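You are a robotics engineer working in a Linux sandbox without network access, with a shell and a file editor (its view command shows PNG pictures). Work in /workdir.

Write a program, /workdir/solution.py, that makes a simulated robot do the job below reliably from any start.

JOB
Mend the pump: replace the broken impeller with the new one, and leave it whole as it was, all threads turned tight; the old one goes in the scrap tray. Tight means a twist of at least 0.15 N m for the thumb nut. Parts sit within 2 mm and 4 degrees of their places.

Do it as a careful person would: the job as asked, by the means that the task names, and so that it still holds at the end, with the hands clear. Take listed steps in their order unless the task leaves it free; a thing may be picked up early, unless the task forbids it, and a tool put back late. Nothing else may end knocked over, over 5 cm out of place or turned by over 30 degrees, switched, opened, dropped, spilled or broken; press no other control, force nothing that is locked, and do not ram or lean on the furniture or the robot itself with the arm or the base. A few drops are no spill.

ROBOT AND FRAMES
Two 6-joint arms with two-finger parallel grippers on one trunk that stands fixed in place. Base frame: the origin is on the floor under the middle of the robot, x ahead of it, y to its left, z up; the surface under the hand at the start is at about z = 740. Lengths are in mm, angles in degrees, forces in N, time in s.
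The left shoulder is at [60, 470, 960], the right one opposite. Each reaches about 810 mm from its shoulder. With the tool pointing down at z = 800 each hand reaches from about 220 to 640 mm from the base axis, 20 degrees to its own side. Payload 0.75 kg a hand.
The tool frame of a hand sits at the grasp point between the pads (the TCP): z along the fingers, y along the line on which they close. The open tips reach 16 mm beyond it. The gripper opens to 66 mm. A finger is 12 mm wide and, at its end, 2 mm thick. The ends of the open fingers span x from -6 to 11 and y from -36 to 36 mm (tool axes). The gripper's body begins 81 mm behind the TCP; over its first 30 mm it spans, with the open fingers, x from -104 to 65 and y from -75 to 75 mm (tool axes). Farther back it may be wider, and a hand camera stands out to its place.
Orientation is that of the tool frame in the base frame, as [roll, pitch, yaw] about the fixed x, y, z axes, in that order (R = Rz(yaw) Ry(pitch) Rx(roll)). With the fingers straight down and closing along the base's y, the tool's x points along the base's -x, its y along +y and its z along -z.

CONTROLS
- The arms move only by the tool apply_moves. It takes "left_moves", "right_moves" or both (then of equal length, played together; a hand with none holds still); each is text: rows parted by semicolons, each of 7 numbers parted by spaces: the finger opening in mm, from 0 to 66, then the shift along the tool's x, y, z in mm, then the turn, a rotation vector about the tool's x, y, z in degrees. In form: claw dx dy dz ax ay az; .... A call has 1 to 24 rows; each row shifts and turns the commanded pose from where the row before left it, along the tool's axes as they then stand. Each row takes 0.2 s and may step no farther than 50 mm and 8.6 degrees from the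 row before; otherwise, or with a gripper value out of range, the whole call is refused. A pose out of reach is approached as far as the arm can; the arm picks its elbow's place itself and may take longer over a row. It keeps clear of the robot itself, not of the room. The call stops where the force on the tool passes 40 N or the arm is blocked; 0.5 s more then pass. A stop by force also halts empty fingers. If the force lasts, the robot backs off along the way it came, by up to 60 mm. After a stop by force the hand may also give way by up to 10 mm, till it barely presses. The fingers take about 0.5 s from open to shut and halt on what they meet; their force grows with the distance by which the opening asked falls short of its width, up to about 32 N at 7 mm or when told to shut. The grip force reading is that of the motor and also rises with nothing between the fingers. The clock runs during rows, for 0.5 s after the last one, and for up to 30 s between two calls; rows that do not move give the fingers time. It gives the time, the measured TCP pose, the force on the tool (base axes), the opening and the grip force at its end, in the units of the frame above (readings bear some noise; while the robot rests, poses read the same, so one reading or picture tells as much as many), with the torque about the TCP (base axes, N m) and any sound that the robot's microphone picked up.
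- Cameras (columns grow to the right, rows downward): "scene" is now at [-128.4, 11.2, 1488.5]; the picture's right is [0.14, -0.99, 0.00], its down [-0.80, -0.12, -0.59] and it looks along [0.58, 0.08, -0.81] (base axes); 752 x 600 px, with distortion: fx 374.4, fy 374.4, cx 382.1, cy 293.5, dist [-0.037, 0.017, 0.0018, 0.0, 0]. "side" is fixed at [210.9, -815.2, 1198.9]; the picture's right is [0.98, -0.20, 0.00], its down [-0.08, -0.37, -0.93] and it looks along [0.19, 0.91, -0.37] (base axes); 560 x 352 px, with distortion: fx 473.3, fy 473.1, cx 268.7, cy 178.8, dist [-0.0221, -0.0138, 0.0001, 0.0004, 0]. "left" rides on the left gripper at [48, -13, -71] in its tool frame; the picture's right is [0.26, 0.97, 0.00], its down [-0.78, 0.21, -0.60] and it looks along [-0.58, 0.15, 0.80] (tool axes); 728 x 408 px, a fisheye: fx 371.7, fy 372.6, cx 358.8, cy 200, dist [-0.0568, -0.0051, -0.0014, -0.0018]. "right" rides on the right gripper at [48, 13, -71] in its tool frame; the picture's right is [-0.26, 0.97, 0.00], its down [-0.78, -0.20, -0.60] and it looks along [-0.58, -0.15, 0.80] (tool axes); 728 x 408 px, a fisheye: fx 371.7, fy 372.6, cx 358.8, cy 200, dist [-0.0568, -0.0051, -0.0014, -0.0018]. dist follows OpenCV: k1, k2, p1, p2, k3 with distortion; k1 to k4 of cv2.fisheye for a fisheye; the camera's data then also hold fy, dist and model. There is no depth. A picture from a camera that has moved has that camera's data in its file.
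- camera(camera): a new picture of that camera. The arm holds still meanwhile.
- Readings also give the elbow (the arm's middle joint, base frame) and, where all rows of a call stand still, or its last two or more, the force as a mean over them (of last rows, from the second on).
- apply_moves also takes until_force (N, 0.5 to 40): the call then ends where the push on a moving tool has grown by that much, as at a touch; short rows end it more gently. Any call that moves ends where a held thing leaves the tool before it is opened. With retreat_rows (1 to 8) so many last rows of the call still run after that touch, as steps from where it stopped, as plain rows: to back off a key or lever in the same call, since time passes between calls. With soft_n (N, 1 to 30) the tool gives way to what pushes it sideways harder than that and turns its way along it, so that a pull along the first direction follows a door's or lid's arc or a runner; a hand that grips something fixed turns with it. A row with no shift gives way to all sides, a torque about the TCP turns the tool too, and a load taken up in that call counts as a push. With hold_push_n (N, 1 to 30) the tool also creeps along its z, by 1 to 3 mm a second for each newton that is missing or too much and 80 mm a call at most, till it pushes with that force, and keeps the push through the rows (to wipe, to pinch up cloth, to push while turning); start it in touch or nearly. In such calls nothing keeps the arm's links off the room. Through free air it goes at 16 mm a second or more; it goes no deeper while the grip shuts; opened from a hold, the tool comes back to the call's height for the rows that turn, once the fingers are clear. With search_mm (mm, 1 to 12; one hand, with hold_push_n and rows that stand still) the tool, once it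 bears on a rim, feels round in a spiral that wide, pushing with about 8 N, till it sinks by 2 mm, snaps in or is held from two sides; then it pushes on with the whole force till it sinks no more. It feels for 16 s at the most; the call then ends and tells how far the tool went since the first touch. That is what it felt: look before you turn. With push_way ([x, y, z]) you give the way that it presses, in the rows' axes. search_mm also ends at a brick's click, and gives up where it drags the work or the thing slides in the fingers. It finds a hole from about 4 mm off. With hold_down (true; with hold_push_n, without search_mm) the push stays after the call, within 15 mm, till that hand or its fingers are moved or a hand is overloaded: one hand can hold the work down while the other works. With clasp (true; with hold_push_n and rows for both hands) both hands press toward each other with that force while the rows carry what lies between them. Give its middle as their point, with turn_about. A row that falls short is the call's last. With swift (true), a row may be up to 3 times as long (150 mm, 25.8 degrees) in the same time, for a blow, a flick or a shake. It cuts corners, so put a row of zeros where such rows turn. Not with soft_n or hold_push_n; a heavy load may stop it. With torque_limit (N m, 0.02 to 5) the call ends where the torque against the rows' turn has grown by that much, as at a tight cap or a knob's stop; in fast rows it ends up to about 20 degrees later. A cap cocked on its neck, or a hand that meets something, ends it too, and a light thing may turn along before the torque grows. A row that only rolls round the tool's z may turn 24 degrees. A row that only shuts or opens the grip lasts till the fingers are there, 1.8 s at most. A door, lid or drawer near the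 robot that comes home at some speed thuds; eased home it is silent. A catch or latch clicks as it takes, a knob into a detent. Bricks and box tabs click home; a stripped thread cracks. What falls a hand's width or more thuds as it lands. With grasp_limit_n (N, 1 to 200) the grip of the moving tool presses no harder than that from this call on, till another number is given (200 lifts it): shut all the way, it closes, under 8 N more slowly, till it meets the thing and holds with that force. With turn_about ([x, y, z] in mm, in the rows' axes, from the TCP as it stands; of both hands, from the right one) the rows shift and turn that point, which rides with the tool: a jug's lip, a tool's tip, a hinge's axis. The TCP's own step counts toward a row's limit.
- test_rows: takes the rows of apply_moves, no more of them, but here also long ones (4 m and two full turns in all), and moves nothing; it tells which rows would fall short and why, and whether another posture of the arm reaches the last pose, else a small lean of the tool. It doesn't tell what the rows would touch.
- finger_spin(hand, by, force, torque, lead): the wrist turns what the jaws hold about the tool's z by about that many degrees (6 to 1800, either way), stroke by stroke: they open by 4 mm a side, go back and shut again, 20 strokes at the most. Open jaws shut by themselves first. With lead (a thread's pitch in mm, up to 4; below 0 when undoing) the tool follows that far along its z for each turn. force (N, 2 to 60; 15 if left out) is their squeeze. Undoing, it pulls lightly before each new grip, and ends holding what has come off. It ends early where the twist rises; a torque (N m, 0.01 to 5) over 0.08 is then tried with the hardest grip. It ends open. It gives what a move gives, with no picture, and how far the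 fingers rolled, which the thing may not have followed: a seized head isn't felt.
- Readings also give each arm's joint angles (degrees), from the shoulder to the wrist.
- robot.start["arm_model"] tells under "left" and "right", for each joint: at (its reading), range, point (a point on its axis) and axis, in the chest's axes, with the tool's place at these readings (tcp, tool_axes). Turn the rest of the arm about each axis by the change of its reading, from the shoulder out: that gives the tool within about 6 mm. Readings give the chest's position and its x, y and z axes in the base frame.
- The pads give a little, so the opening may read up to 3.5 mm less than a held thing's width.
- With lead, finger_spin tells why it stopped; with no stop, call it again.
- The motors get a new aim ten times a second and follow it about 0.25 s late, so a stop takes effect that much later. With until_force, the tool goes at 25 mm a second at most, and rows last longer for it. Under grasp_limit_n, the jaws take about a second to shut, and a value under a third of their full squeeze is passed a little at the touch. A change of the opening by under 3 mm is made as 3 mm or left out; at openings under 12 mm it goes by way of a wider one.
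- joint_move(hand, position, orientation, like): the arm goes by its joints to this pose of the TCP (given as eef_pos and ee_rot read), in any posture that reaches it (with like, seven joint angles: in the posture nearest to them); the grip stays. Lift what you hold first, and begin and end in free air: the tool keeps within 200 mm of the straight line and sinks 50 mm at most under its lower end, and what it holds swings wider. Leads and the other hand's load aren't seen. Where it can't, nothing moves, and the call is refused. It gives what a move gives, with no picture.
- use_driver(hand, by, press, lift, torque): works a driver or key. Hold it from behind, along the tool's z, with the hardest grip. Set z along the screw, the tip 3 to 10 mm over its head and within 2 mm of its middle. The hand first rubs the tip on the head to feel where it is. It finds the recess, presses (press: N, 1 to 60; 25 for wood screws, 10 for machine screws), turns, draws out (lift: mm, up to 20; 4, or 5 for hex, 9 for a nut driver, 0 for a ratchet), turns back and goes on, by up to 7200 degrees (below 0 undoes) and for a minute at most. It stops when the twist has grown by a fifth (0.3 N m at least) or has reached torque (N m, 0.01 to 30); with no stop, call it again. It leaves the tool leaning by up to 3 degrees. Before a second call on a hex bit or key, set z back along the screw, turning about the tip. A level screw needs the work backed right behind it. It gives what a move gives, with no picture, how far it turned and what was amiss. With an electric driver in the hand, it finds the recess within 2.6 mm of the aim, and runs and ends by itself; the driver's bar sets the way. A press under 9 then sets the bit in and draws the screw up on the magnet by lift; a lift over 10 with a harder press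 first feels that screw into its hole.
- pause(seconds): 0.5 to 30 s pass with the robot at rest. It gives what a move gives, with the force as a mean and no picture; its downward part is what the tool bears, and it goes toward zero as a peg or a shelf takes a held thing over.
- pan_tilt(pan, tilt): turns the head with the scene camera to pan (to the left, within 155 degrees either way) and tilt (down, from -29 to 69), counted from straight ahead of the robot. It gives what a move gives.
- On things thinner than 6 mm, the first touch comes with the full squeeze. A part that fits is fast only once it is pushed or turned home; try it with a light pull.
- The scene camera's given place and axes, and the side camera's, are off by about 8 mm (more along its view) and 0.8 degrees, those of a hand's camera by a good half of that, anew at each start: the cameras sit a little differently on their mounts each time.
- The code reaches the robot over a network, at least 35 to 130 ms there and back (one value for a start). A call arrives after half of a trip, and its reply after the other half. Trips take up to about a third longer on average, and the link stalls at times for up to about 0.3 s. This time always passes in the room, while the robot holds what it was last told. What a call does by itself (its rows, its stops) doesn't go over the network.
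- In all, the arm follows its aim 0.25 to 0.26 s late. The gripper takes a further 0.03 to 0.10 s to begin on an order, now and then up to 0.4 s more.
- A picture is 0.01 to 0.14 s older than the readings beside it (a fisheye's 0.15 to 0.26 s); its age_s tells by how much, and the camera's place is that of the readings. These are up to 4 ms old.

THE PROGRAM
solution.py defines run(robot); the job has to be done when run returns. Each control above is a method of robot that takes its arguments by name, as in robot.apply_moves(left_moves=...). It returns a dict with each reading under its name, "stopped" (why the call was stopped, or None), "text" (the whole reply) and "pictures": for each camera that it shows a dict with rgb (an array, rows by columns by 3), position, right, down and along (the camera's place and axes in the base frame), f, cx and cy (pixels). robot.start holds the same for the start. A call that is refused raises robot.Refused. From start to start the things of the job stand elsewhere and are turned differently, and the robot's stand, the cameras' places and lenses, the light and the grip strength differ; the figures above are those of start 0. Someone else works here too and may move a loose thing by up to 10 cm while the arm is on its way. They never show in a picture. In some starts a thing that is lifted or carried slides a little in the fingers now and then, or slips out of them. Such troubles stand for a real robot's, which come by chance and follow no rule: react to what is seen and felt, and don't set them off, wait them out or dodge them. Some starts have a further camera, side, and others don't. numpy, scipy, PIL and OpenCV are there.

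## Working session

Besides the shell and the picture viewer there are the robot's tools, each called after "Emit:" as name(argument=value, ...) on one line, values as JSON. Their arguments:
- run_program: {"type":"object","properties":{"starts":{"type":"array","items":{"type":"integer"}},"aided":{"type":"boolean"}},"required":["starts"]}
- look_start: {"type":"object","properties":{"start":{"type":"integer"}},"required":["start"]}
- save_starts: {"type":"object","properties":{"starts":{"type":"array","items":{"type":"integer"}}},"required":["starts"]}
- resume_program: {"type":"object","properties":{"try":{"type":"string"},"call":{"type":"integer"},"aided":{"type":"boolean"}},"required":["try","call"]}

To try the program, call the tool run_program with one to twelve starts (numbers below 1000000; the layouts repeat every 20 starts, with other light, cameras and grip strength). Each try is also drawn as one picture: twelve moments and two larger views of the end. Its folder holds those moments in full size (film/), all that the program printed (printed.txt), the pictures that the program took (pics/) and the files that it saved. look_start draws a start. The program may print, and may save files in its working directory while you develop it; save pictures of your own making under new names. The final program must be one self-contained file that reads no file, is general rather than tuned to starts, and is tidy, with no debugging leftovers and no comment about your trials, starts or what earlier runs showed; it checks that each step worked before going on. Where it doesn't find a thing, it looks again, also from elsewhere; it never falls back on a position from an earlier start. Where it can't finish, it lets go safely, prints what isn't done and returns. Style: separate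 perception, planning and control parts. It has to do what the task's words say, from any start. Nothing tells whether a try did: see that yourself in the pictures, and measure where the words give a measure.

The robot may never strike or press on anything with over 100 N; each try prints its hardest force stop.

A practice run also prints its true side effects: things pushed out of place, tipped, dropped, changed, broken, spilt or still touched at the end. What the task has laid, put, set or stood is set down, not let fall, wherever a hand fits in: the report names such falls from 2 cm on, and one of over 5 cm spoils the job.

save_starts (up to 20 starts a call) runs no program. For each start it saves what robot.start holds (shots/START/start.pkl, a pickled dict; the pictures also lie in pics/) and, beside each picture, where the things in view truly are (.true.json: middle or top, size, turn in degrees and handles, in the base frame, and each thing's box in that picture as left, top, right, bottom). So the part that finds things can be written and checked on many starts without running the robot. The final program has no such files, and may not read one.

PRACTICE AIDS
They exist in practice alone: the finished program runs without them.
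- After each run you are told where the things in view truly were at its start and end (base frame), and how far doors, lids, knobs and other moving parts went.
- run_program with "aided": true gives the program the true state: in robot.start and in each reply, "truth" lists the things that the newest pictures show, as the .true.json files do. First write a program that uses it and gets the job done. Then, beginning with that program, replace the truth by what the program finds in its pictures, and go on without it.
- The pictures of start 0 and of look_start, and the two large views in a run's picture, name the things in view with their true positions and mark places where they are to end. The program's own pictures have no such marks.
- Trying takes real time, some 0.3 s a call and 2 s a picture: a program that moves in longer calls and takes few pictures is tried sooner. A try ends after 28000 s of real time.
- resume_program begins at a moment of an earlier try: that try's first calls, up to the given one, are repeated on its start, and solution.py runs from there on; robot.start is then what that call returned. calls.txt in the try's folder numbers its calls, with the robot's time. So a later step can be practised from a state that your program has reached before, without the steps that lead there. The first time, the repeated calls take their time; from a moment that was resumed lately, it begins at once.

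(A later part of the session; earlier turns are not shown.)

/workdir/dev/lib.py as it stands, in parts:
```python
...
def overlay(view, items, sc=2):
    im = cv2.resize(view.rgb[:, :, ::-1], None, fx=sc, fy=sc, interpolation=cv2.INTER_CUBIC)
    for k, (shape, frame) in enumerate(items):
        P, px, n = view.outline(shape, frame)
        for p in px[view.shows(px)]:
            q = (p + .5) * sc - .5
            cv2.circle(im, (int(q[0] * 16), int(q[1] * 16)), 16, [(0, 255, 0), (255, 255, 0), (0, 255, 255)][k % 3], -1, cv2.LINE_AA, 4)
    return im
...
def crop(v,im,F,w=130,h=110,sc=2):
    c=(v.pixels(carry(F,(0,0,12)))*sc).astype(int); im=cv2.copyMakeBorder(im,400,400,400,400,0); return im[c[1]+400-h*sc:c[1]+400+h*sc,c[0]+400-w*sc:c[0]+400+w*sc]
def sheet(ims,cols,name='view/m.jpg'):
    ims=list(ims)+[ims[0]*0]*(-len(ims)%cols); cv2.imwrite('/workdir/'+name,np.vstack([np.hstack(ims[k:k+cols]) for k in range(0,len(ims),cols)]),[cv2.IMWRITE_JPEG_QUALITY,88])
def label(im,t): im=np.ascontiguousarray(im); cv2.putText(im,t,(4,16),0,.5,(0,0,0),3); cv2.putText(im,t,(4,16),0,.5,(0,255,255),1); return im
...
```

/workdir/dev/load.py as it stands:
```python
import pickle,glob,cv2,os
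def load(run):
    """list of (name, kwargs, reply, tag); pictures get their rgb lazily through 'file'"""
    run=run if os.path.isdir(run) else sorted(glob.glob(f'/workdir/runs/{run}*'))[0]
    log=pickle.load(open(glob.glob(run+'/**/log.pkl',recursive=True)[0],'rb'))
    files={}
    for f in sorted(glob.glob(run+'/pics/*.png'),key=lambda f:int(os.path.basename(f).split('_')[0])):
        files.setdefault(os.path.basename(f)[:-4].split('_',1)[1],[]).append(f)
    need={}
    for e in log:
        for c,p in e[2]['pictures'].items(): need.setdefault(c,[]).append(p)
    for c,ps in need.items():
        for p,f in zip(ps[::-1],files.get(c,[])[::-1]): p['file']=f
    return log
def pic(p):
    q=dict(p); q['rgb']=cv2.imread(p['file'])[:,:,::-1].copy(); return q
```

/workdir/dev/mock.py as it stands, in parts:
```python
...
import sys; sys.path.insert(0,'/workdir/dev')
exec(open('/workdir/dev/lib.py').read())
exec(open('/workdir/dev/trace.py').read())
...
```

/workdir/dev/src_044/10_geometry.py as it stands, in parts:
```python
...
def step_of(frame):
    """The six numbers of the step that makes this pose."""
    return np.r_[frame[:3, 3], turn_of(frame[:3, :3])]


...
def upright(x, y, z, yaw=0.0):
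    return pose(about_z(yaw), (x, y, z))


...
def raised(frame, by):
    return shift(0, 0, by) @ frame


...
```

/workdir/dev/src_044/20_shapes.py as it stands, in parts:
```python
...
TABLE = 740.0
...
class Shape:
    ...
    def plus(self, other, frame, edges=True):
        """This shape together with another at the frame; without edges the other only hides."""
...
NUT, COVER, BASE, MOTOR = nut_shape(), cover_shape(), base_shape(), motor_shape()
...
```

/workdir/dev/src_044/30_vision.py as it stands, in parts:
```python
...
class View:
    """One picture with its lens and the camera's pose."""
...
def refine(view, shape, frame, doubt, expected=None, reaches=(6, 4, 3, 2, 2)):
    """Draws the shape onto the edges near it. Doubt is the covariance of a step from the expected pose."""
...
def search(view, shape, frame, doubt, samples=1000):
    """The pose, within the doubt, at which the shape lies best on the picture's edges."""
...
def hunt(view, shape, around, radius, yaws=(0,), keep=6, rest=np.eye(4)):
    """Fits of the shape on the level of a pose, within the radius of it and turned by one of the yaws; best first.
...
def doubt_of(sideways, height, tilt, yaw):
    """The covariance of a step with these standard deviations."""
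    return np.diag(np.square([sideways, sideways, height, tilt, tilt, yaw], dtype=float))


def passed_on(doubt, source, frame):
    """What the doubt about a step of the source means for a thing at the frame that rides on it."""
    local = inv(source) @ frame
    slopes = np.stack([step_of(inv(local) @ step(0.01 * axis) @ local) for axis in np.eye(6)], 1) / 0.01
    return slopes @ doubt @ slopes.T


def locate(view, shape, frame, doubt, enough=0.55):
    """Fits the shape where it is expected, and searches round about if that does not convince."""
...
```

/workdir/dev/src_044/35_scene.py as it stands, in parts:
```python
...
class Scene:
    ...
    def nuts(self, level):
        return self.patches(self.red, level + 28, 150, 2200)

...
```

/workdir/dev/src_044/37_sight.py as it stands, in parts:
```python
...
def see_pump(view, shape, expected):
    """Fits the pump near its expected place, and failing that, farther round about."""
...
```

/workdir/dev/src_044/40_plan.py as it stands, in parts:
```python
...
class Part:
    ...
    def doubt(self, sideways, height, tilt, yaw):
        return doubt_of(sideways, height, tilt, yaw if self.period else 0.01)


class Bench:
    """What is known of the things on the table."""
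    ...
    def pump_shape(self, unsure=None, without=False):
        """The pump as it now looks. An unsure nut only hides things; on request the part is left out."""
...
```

Emit:
run_program(starts=[211,231,251,31,210,202,215,205], aided=true)

```text
start 211: the program ran to its end; ended at 403 s after 358 calls; force stops 0; side effects: none; picture: runs/045_start211/film.png
truly, at the start (base frame, mm): pump motor middle [550.0, -130.0, 784.0], turned -41.0 degrees; pump cover middle [560.0, -122.0, 835.0], turned -41.0 degrees; new impeller middle [494.0, 127.0, 757.0], turned 122.0 degrees; thumb nut middle [584.0, -91.0, 831.0], turned -41.0 degrees; thumb nut middle [500.0, -116.0, 831.0], turned -41.0 degrees; thumb nut middle [572.0, -177.0, 831.0], turned -41.0 degrees; broken impeller middle [549.0, -130.0, 822.0], turned -41.0 degrees; scrap tray top [543.0, -339.0, 744.0], turned 66.0 degrees; brown parts board middle [450.0, 90.0, 749.0], turned -90.0 degrees; scrap tray middle [543.0, -339.0, 755.0], turned -114.0 degrees; black plug middle [360.0, -568.0, 770.0], turned -90.0 degrees; green plug middle [398.0, -568.0, 770.0], turned -90.0 degrees; brown plug middle [436.0, -568.0, 770.0], turned -90.0 degrees
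truly, at the end (base frame, mm): pump motor middle [549.0, -128.0, 784.0], turned -39.0 degrees; pump cover middle [558.0, -120.0, 835.0], turned -39.0 degrees; new impeller middle [494.0, 127.0, 757.0], turned 122.0 degrees; thumb nut middle [582.0, -88.0, 831.0], turned -79.0 degrees; thumb nut middle [499.0, -115.0, 831.0], turned -39.0 degrees; thumb nut middle [572.0, -175.0, 831.0], turned -39.0 degrees; broken impeller middle [548.0, -128.0, 822.0], turned -39.0 degrees; scrap tray top [543.0, -339.0, 744.0], turned 66.0 degrees; folded work shorts middle [462.0, 387.0, 764.0], turned -89.0 degrees; black plug middle [360.0, -568.0, 770.0], turned -90.0 degrees; green plug middle [398.0, -568.0, 770.0], turned -90.0 degrees; folded work shorts middle [453.0, 382.0, 748.0], turned -91.0 degrees; brown plug middle [436.0, -568.0, 770.0], turned -90.0 degrees; blue plug middle [474.0, -568.0, 770.0], turned -90.0 degrees; scrap tray middle [543.0, -339.0, 755.0], turned -114.0 degrees; brown parts board middle [450.0, 90.0, 749.0], turned -90.0 degrees

start 231: the program ran to its end; ended at 496 s after 425 calls; force stops 0; side effects: none; picture: runs/045_start231/film.png
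truly, at the start (base frame, mm): pump motor middle [550.0, -130.0, 784.0], turned -41.0 degrees; pump cover middle [560.0, -122.0, 835.0], turned -41.0 degrees; new impeller middle [494.0, 127.0, 757.0], turned 122.0 degrees; thumb nut middle [584.0, -91.0, 831.0], turned -41.0 degrees; thumb nut middle [500.0, -116.0, 831.0], turned -41.0 degrees; thumb nut middle [572.0, -177.0, 831.0], turned -41.0 degrees; scrap tray top [543.0, -339.0, 744.0], turned 66.0 degrees; brown parts board middle [450.0, 90.0, 749.0], turned -90.0 degrees; scrap tray middle [543.0, -339.0, 755.0], turned -114.0 degrees; brown plug middle [436.0, -568.0, 770.0], turned -90.0 degrees; green plug middle [398.0, -568.0, 770.0], turned -90.0 degrees; blue plug middle [474.0, -568.0, 770.0], turned -90.0 degrees; black plug middle [360.0, -568.0, 770.0], turned -90.0 degrees; folded work shorts middle [462.0, 387.0, 764.0], turned -89.0 degrees; pump leaflet middle [769.0, -244.0, 873.0], turned -90.0 degrees; folded work shorts middle [453.0, 382.0, 748.0], turned -91.0 degrees
truly, at the end (base frame, mm): pump motor middle [548.0, -126.0, 784.0], turned -38.0 degrees; pump cover middle [557.0, -118.0, 835.0], turned -38.0 degrees; new impeller middle [494.0, 127.0, 757.0], turned 122.0 degrees; thumb nut middle [580.0, -86.0, 831.0], turned -78.0 degrees; thumb nut middle [497.0, -114.0, 831.0], turned -38.0 degrees; thumb nut middle [571.0, -173.0, 831.0], turned -38.0 degrees; scrap tray top [543.0, -339.0, 744.0], turned 66.0 degrees; black plug middle [360.0, -568.0, 770.0], turned -90.0 degrees; folded work shorts middle [462.0, 387.0, 764.0], turned -89.0 degrees; green plug middle [398.0, -568.0, 770.0], turned -90.0 degrees; brown plug middle [436.0, -568.0, 770.0], turned -90.0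 degrees; folded work shorts middle [453.0, 382.0, 748.0], turned -91.0 degrees; blue plug middle [474.0, -568.0, 770.0], turned -90.0 degrees; scrap tray middle [543.0, -339.0, 755.0], turned -114.0 degrees; brown parts board middle [450.0, 90.0, 749.0], turned -90.0 degrees

start 251: the program ran to its end; ended at 389 s after 345 calls; force stops 0; side effects: none; picture: runs/045_start251/film.png
truly, at the start (base frame, mm): pump motor middle [551.0, -130.0, 784.0], turned -41.0 degrees; pump cover middle [560.0, -122.0, 835.0], turned -41.0 degrees; new impeller middle [494.0, 127.0, 757.0], turned 122.0 degrees; thumb nut middle [584.0, -90.0, 831.0], turned -41.0 degrees; thumb nut middle [500.0, -116.0, 831.0], turned -41.0 degrees; thumb nut middle [572.0, -177.0, 831.0], turned -41.0 degrees; scrap tray top [543.0, -339.0, 744.0], turned 66.0 degrees; brown parts board middle [450.0, 90.0, 749.0], turned -90.0 degrees; scrap tray middle [543.0, -339.0, 755.0], turned -114.0 degrees; folded work shorts middle [462.0, 387.0, 764.0], turned -89.0 degrees; black plug middle [360.0, -568.0, 770.0], turned -90.0 degrees; green plug middle [398.0, -568.0, 770.0], turned -90.0 degrees; brown plug middle [436.0, -568.0, 770.0], turned -90.0 degrees; folded work shorts middle [452.0, 382.0, 748.0], turned -91.0 degrees; blue plug middle [474.0, -568.0, 770.0], turned -90.0 degrees
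truly, at the end (base frame, mm): pump motor middle [547.0, -127.0, 784.0], turned -38.0 degrees; pump cover middle [557.0, -119.0, 835.0], turned -38.0 degrees; new impeller middle [494.0, 127.0, 757.0], turned 122.0 degrees; thumb nut middle [580.0, -87.0, 831.0], turned -78.0 degrees; thumb nut middle [497.0, -115.0, 831.0], turned -38.0 degrees; thumb nut middle [571.0, -174.0, 831.0], turned -38.0 degrees; scrap tray top [543.0, -339.0, 744.0], turned 66.0 degrees; folded work shorts middle [462.0, 387.0, 764.0], turned -89.0 degrees; black plug middle [360.0, -568.0, 770.0], turned -90.0 degrees; green plug middle [398.0, -568.0, 770.0], turned -90.0 degrees; folded work shorts middle [452.0, 382.0, 748.0], turned -91.0 degrees; brown plug middle [436.0, -568.0, 770.0], turned -90.0 degrees; blue plug middle [474.0, -568.0, 770.0], turned -90.0 degrees; scrap tray middle [543.0, -339.0, 755.0], turned -114.0 degrees; brown parts board middle [450.0, 90.0, 749.0], turned -90.0 degrees

start 31: the program ran to its end; ended at 501 s after 411 calls; force stops 0; side effects: none; picture: runs/045_start31/film.png
truly, at the start (base frame, mm): pump motor middle [550.0, -130.0, 784.0], turned -41.0 degrees; pump cover middle [560.0, -122.0, 835.0], turned -41.0 degrees; new impeller middle [494.0, 127.0, 757.0], turned 122.0 degrees; thumb nut middle [584.0, -91.0, 831.0], turned -41.0 degrees; thumb nut middle [500.0, -116.0, 831.0], turned -41.0 degrees; thumb nut middle [572.0, -177.0, 831.0], turned -41.0 degrees; scrap tray top [543.0, -339.0, 744.0], turned 66.0 degrees; scrap tray middle [543.0, -339.0, 755.0], turned -114.0 degrees; brown parts board middle [450.0, 90.0, 749.0], turned -90.0 degrees; green plug middle [398.0, -568.0, 770.0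], turned -90.0 degrees; black plug middle [360.0, -568.0, 770.0], turned -90.0 degrees; brown plug middle [436.0, -568.0, 770.0], turned -90.0 degrees; blue plug middle [474.0, -568.0, 770.0], turned -90.0 degrees; pump leaflet middle [769.0, -244.0, 873.0], turned -90.0 degrees
truly, at the end (base frame, mm): pump motor middle [551.0, -129.0, 784.0], turned -41.0 degrees; pump cover middle [560.0, -122.0, 835.0], turned -41.0 degrees; new impeller middle [494.0, 127.0, 757.0], turned 122.0 degrees; thumb nut middle [585.0, -90.0, 831.0], turned -80.0 degrees; thumb nut middle [501.0, -115.0, 831.0], turned -41.0 degrees; thumb nut middle [572.0, -177.0, 831.0], turned -41.0 degrees; scrap tray top [543.0, -339.0, 744.0], turned 66.0 degrees; folded work shorts middle [462.0, 387.0, 764.0], turned -89.0 degrees; black plug middle [360.0, -568.0, 770.0], turned -90.0 degrees; green plug middle [398.0, -568.0, 770.0], turned -90.0 degrees; folded work shorts middle [453.0, 382.0, 748.0], turned -91.0 degrees; brown plug middle [436.0, -568.0, 770.0], turned -90.0 degrees; blue plug middle [474.0, -568.0, 770.0], turned -90.0 degrees; scrap tray middle [543.0, -339.0, 755.0], turned -114.0 degrees; brown parts board middle [450.0, 90.0, 749.0], turned -90.0 degrees

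start 210: the program ran to its end; ended at 439 s after 378 calls; force stops 0; side effects: none; picture: runs/045_start210/film.png
truly, at the start (base frame, mm): pump motor middle [453.0, 27.0, 784.0], turned -101.0 degrees; pump cover middle [464.0, 23.0, 835.0], turned -101.0 degrees; new impeller middle [459.0, 282.0, 757.0], turned -171.0 degrees; thumb nut middle [504.0, 17.0, 831.0], turned -101.0 degrees; thumb nut middle [440.0, 78.0, 831.0], turned -101.0 degrees; thumb nut middle [422.0, -15.0, 831.0], turned -101.0 degrees; scrap tray top [379.0, -179.0, 744.0], turned 121.0 degrees; scrap tray middle [379.0, -179.0, 755.0], turned -59.0 degrees; brown parts board middle [450.0, 240.0, 749.0], turned -90.0 degrees; black plug middle [360.0, -418.0, 770.0], turned -90.0 degrees; green plug middle [398.0, -418.0, 770.0], turned -90.0 degrees; brown plug middle [436.0, -418.0, 770.0], turned -90.0 degrees; blue plug middle [474.0, -418.0, 770.0], turned -90.0 degrees; pump leaflet middle [737.0, -91.0, 873.0], turned -91.0 degrees
truly, at the end (base frame, mm): pump motor middle [456.0, 32.0, 784.0], turned -98.0 degrees; pump cover middle [468.0, 28.0, 835.0], turned -98.0 degrees; new impeller middle [459.0, 282.0, 757.0], turned -171.0 degrees; thumb nut middle [508.0, 25.0, 831.0], turned -143.0 degrees; thumb nut middle [441.0, 82.0, 831.0], turned -98.0 degrees; thumb nut middle [428.0, -12.0, 831.0], turned -98.0 degrees; broken impeller middle [455.0, 33.0, 822.0], turned -98.0 degrees; scrap tray top [379.0, -179.0, 744.0], turned 121.0 degrees; black plug middle [360.0, -418.0, 770.0], turned -90.0 degrees; green plug middle [398.0, -418.0, 770.0], turned -90.0 degrees; brown plug middle [436.0, -418.0, 770.0], turned -90.0 degrees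; blue plug middle [474.0, -418.0, 770.0], turned -90.0 degrees; folded work shorts middle [462.0, 537.0, 764.0], turned -89.0 degrees; folded work shorts middle [452.0, 532.0, 748.0], turned -91.0 degrees; brown parts board middle [450.0, 240.0, 749.0], turned -90.0 degrees; scrap tray middle [379.0, -179.0, 755.0], turned -59.0 degrees

start 202: the program ran to its end; ended at 497 s after 451 calls; force stops 0; side effects: none; picture: runs/045_start202/film.png
truly, at the start (base frame, mm): pump motor middle [468.0, -80.0, 784.0], turned -75.0 degrees; pump cover middle [480.0, -79.0, 835.0], turned -75.0 degrees; new impeller middle [500.0, 193.0, 757.0], turned 165.0 degrees; thumb nut middle [518.0, -66.0, 831.0], turned -75.0 degrees; thumb nut middle [434.0, -40.0, 831.0], turned -75.0 degrees; thumb nut middle [459.0, -131.0, 831.0], turned -75.0 degrees; scrap tray top [648.0, -232.0, 744.0], turned 108.0 degrees; brown parts board middle [560.0, 137.0, 749.0], turned -89.0 degrees
truly, at the end (base frame, mm): pump motor middle [469.0, -79.0, 784.0], turned -74.0 degrees; pump cover middle [481.0, -77.0, 835.0], turned -74.0 degrees; new impeller middle [500.0, 193.0, 757.0], turned 165.0 degrees; thumb nut middle [519.0, -65.0, 831.0], turned 99.0 degrees; thumb nut middle [435.0, -39.0, 831.0], turned -74.0 degrees; thumb nut middle [461.0, -130.0, 831.0], turned -74.0 degrees; scrap tray top [648.0, -232.0, 744.0], turned 108.0 degrees; black plug middle [460.0, -518.0, 770.0], turned -90.0 degrees; green plug middle [498.0, -518.0, 770.0], turned -90.0 degrees; brown plug middle [536.0, -518.0, 770.0], turned -90.0 degrees; folded work shorts middle [562.0, 437.0, 764.0], turned -89.0 degrees; blue plug middle [574.0, -518.0, 770.0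], turned -90.0 degrees; folded work shorts middle [553.0, 432.0, 748.0], turned -91.0 degrees

start 215: the program ran to its end; ended at 506 s after 450 calls; force stops 0; side effects: none; picture: runs/045_start215/film.png
truly, at the start (base frame, mm): pump motor middle [441.0, 20.0, 784.0], turned -58.0 degrees; pump cover middle [452.0, 24.0, 835.0], turned -58.0 degrees; new impeller middle [420.0, 258.0, 757.0], turned 88.0 degrees; thumb nut middle [485.0, 47.0, 831.0], turned -58.0 degrees; thumb nut middle [397.0, 48.0, 831.0], turned -58.0 degrees; thumb nut middle [447.0, -32.0, 831.0], turned -58.0 degrees; scrap tray top [531.0, -216.0, 744.0], turned 116.0 degrees; brown parts board middle [450.0, 240.0, 749.0], turned -90.0 degrees; scrap tray middle [531.0, -216.0, 755.0], turned -64.0 degrees; black plug middle [360.0, -418.0, 770.0], turned -90.0 degrees; green plug middle [398.0, -418.0, 770.0], turned -90.0 degrees; brown plug middle [436.0, -418.0, 770.0], turned -90.0 degrees; blue plug middle [474.0, -418.0, 770.0], turned -90.0 degrees
truly, at the end (base frame, mm): pump motor middle [442.0, 21.0, 784.0], turned -59.0 degrees; pump cover middle [453.0, 25.0, 835.0], turned -59.0 degrees; new impeller middle [420.0, 258.0, 757.0], turned 88.0 degrees; thumb nut middle [486.0, 48.0, 831.0], turned -37.0 degrees; thumb nut middle [398.0, 50.0, 831.0], turned -59.0 degrees; thumb nut middle [447.0, -31.0, 831.0], turned -59.0 degrees; scrap tray top [531.0, -216.0, 744.0], turned 116.0 degrees; black plug middle [360.0, -418.0, 770.0], turned -90.0 degrees; green plug middle [398.0, -418.0, 770.0], turned -90.0 degrees; brown plug middle [436.0, -418.0, 770.0], turned -90.0 degrees; blue plug middle [474.0, -418.0, 770.0], turned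 -90.0 degrees; folded work shorts middle [462.0, 537.0, 764.0], turned -89.0 degrees; folded work shorts middle [452.0, 532.0, 748.0], turned -91.0 degrees; brown parts board middle [450.0, 240.0, 749.0], turned -90.0 degrees; scrap tray middle [531.0, -216.0, 755.0], turned -64.0 degrees

start 205: the program ran to its end; ended at 375 s after 322 calls; force stops 0; side effects: none; picture: runs/045_start205/film.png
truly, at the start (base frame, mm): pump motor middle [489.0, -101.0, 784.0], turned -126.0 degrees; pump cover middle [497.0, -109.0, 835.0], turned -126.0 degrees; new impeller middle [352.0, 146.0, 757.0], turned 3.0 degrees; thumb nut middle [531.0, -131.0, 831.0], turned -126.0 degrees; thumb nut middle [499.0, -49.0, 831.0], turned -126.0 degrees; thumb nut middle [443.0, -126.0, 831.0], turned -126.0 degrees; scrap tray top [506.0, -320.0, 744.0], turned 115.0 degrees; brown parts board middle [370.0, 133.0, 749.0], turned -92.0 degrees; scrap tray middle [506.0, -320.0, 755.0], turned -65.0 degrees; brown plug middle [386.0, -518.0, 770.0], turned -90.0 degrees; blue plug middle [424.0, -518.0, 770.0], turned -90.0 degrees; green plug middle [348.0, -518.0, 770.0], turned -90.0 degrees; black plug middle [310.0, -518.0, 770.0], turned -90.0 degrees; pump leaflet middle [709.0, -194.0, 873.0], turned -90.0 degrees; folded work shorts middle [412.0, 437.0, 764.0], turned -89.0 degrees; blue work shorts middle [714.0, 186.0, 774.0], its own corners (two of the hem, then the upper outer ends) [[668.0, 196.0, 741.0], [677.0, 67.0, 741.0], [781.0, 68.0, 745.0], [807.0, 216.0, 742.0]], the middle of its top edge [734.0, 111.0, 741.0], 18% lying open
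truly, at the end (base frame, mm): pump motor middle [485.0, -99.0, 784.0], turned -124.0 degrees; pump cover middle [493.0, -108.0, 835.0], turned -124.0 degrees; new impeller middle [352.0, 146.0, 757.0], turned 3.0 degrees; thumb nut middle [528.0, -128.0, 831.0], turned -124.0 degrees; thumb nut middle [492.0, -48.0, 831.0], turned -171.0 degrees; thumb nut middle [440.0, -126.0, 831.0], turned -124.0 degrees; scrap tray top [506.0, -320.0, 744.0], turned 115.0 degrees; green plug middle [348.0, -518.0, 770.0], turned -90.0 degrees; black plug middle [310.0, -518.0, 770.0], turned -90.0 degrees; brown plug middle [386.0, -518.0, 770.0], turned -90.0 degrees; folded work shorts middle [412.0, 437.0, 764.0], turned -89.0 degrees; blue plug middle [424.0, -518.0, 770.0], turned -90.0 degrees; folded work shorts middle [402.0, 432.0, 748.0], turned -91.0 degrees; scrap tray middle [506.0, -320.0, 755.0], turned -65.0 degrees; brown parts board middle [370.0, 133.0, 749.0], turned -92.0 degrees
```

```bash
cd /workdir; grep '## T' runs/045_start211/dev.txt | cut -c12-90 | sed -n '8,34p'; cat > dev/twists.py <<'E'
import glob,re,sys,collections,numpy as np
for d in sorted(glob.glob('/workdir/runs/'+sys.argv[1]+'_start*')):
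    R=collections.defaultdict(lambda:([],[]))
    rows=[]
    for l in open(d+'/dev.txt'):
        m=re.search(r'## T lean (\d+) (\w) (\S+)/(\S+) .*up (\S+) -> (\S+) range (\S+) (\S+)',l)
        if m: rows.append(m.groups())
    floor=min(float(r[5]) for r in rows)
    for lean,v,t,a,b,u,lo,hi in rows:
        if float(u)>floor+18: R[v][0].append(float(t))
        elif float(u)<floor+8: R[v][1].append(float(t))
    print(d[-8:],'lean',lean,'floor',floor,'range',lo,hi)
    for v in sorted(R): print('   ',v,'free',' '.join('%.2f'%x for x in sorted(R[v][0])),'| tight',' '.join('%.2f'%x for x in sorted(R[v][1])))
E
python3 dev/twists.py 045
```

```text
## T lean 24 C -0.10/20 f-0.04 gap22.6 up 148 -> 128 range -25 20
## T lean 24 D -0.19/16 f-0.06 gap22.3 up 128 -> 116 range -25 20
## T lean 24 S -0.39/45 up 116 -> 78 range -25 20
## T lean 24 A -0.27/23 f-0.06 gap22.6 up 78 -> 59 range -25 20
## T lean 24 B -0.09/24 f-0.05 gap22.3 up 59 -> 34 range -25 20
## T lean 24 C -0.10/20 f-0.12 gap22.6 up 34 -> 17 range -25 20
## T lean 24 D -0.17/16 f-0.06 gap22.3 up 17 -> 4 range -25 20
## T lean 24 S -0.33/45 up 4 -> -17 range -25 20
## T lean 24 A -0.37/23 f-0.11 gap22.3 up -17 -> -25 range -25 20
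## T lean 24 B -0.40/23 f-0.13 gap22.3 up -25 -> -31 range -25 20
## T lean 24 C -0.18/19 f-0.12 gap22.6 up -31 -> -33 range -25 20
## T lean 24 D -0.38/16 f-0.07 gap22.3 up -33 -> -33 range -25 20
## T lean 24 S -0.34/45 up -33 -> -34 range -25 20
## T lean 24 A -0.52/23 f-0.10 gap22.6 up -34 -> -34 range -25 20
## T lean 24 B -0.35/23 f-0.08 gap22.3 up -34 -> -36 range -25 20
## T lean 24 C -0.18/20 f-0.13 gap22.6 up -36 -> -37 range -25 20
## T lean 24 D -0.32/15 f-0.09 gap22.3 up -37 -> -38 range -25 20
## T lean 24 S -0.28/45 up -38 -> -38 range -25 20
## T lean 24 A -0.43/23 f-0.11 gap22.6 up -38 -> -39 range -25 20
## T lean 24 B -0.22/23 f-0.15 gap22.3 up -39 -> -39 range -25 20
## T lean 24 C -0.28/20 f-0.13 gap22.6 up -39 -> -40 range -25 20
start202 lean 16 floor -39.0 range -20 25
    A free -0.16 -0.16 -0.15 -0.10 | tight -0.49 -0.39 -0.35
    B free -0.19 -0.16 -0.13 -0.11 -0.10 | tight -0.33 -0.31
    C free -0.14 -0.07 -0.06 0.03 | tight -0.37 -0.34
    D free -0.36 -0.12 -0.12 -0.05 | tight -0.37 -0.21
    S free -0.20 -0.18 -0.17 | tight -0.35 -0.30
start205 lean 14 floor -47.0 range -30 20
    A free -0.13 -0.09 -0.07 | tight -0.51 -0.38
    B free -0.16 -0.09 -0.05 | tight -0.37 -0.30 -0.26
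    C free -0.09 -0.04 -0.01 | tight -0.48 -0.45 -0.37
    D free -0.18 -0.09 -0.09 | tight -0.32 -0.16
    S free -0.32 -0.19 -0.19 | tight -0.34 -0.30
start210 lean 19 floor -45.0 range -40 20
    A free -0.28 -0.25 -0.24 | tight -0.44 -0.41
    B free -0.27 -0.09 -0.05 | tight -0.50 -0.46
    C free -0.08 -0.01 | tight -0.25 -0.22
    D free -0.18 -0.11 | tight -0.42 -0.39
    S free -0.27 -0.23 | tight -0.47 -0.40
start211 lean 24 floor -40.0 range -25 20
    A free -0.27 -0.21 -0.19 | tight -0.52 -0.43
    B free -0.09 -0.09 -0.03 | tight -0.35 -0.22
    C free -0.10 -0.10 -0.09 | tight -0.28 -0.18 -0.18
    D free -0.19 -0.17 -0.15 | tight -0.38 -0.32
    S free -0.39 -0.33 -0.29 | tight -0.34 -0.28
start215 lean 12 floor -50.0 range -20 20
    A free -0.15 -0.14 -0.12 -0.09 -0.05 | tight -0.42 -0.30
    B free -0.13 -0.11 -0.09 -0.07 -0.06 | tight -0.49 -0.42
    C free -0.14 -0.11 -0.11 -0.09 -0.04 | tight -0.40 -0.40 -0.24
    D free -0.16 -0.11 -0.10 -0.08 -0.06 -0.05 | tight -0.42 -0.42
    S free -0.42 -0.20 -0.20 -0.19 -0.16 -0.15 | tight -0.33 -0.32
start231 lean 24 floor -40.0 range -30 20
    A free -0.32 -0.21 -0.20 | tight -0.46 -0.42
    B free -0.14 -0.12 -0.06 | tight -0.35 -0.17
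    C free -0.22 -0.02 0.01 | tight -0.38 -0.25 -0.21
    D free -0.18 -0.12 -0.08 | tight -0.41 -0.36
    S free -0.35 -0.24 -0.23 | tight -0.39 -0.39
start251 lean 25 floor -40.0 range -25 20
    A free -0.28 -0.27 -0.20 | tight -0.65 -0.55
    B free -0.19 -0.14 -0.10 | tight -0.34 -0.29
    C free -0.17 -0.06 -0.06 | tight -0.40 -0.39 -0.24
    D free -0.24 -0.23 -0.13 | tight -0.36 -0.26
    S free -0.29 -0.26 -0.22 | tight -0.31 -0.30
_start31 lean 24 floor -39.0 range -30 20
    A free -0.28 -0.26 -0.26 | tight -0.61
    B free -0.18 -0.12 -0.07 | tight -0.37
    C free -0.13 -0.07 0.02 | tight -0.29
    D free -0.31 -0.26 -0.14 | tight -0.29
    S free -0.70 -0.34 -0.32 | tight -1.00
```

```bash
cd /workdir; cat > dev/heights.py <<'E'
"""Nut heights in given camera calls of a plain run: RUN x y yaw nut call..."""
import sys; exec(open('/workdir/dev/lib.py').read())
run=sys.argv[1]; x,y,yaw=map(float,sys.argv[2:5]); k=int(sys.argv[5]); want=list(map(int,sys.argv[6:]))
bench=Bench(); bench.pump=upright(x,y,TABLE,yaw); bench.old.mounted=False; bench.new.mounted=True
for i,n in enumerate(bench.nuts): n.mounted=i<=k
nut=bench.nuts[k]; tiles=[]
files=[f for f in sorted(glob.glob(f'/workdir/runs/{run}/pics/*.png'),key=lambda f:int(os.path.basename(f).split('_')[0])) if not os.path.basename(f).startswith('000')]
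cams=[int(l.split()[0]) for l in open(f'/workdir/runs/{run}/calls.txt') if l.split()[3].startswith('camera')]
print(len(files),len(cams))
for c in want:
    f=files[cams.index(c)]
    p=json.load(open(f[:-4]+'.json')); p['file']=f; v=View(pic(p))
    sh=bench.pump_shape(nut); g=hunt(v,sh,bench.pump,30,range(-9,10,3))[0].frame
    fit=locate(v,sh,g,passed_on(doubt_of(5,5,2.5,2.5),v.camera,g)+doubt_of(4,4,0.1,3),.65); fit=see_pump(v,sh,fit.frame)
    seat=fit.frame@nut.seat; s2=NUT.plus(bench.pump_shape(nut,without=True),inv(nut.seat),edges=False)
    fits=[refine(v,s2,raised(seat,by),nut.doubt(.7,1.5,.5,2)) for by in (0,-1.5,1.5,3)]
    print(c,os.path.basename(f),'pump %.2f/%d'%(fit.share,fit.count),' | '.join('%.1f (%.2f)'%(step_of(inv(seat)@q.frame)[2],q.share) for q in fits))
    best=max(fits,key=lambda q:q.share); tiles.append(label(crop(v,overlay(v,[(s2,best.frame),(sh,fit.frame)],2),best.frame,150,130,2),str(c)))
sheet(tiles,3,'view/h%s.jpg'%run[-3:])
E
python3 dev/heights.py 044_start110 455 36 -96 0 1395 1405 1499 1513 & python3 dev/heights.py 044_start115 439 24 -59 1 1664 1674 1712; wait
```

```text
181 181
1395 1463_left.png pump 0.67/117 0.7 (0.41) | -0.1 (0.35) | 1.2 (0.54) | 3.1 (0.51)
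1405 1473_left.png pump 0.94/18 -0.3 (0.74) | -0.6 (0.76) | 0.0 (0.74) | 2.8 (0.39)
1499 1568_left.png pump 0.72/127 -0.0 (0.37) | -0.3 (0.46) | 0.9 (0.41) | 2.2 (0.40)
1513 1582_left.png pump 0.71/144 0.3 (0.55) | -0.1 (0.55) | 1.0 (0.54) | 2.6 (0.49)
176 176
1664 1733_left.png pump 0.53/447 0.0 (0.55) | -1.4 (0.59) | 1.1 (0.57) | 2.2 (0.62)
1674 1743_left.png pump 0.51/469 -0.2 (0.70) | -1.3 (0.77) | 0.7 (0.66) | 2.4 (0.66)
1712 1782_left.png pump 0.54/453 -0.6 (0.48) | -2.0 (0.64) | 0.6 (0.57) | 2.1 (0.50)
```

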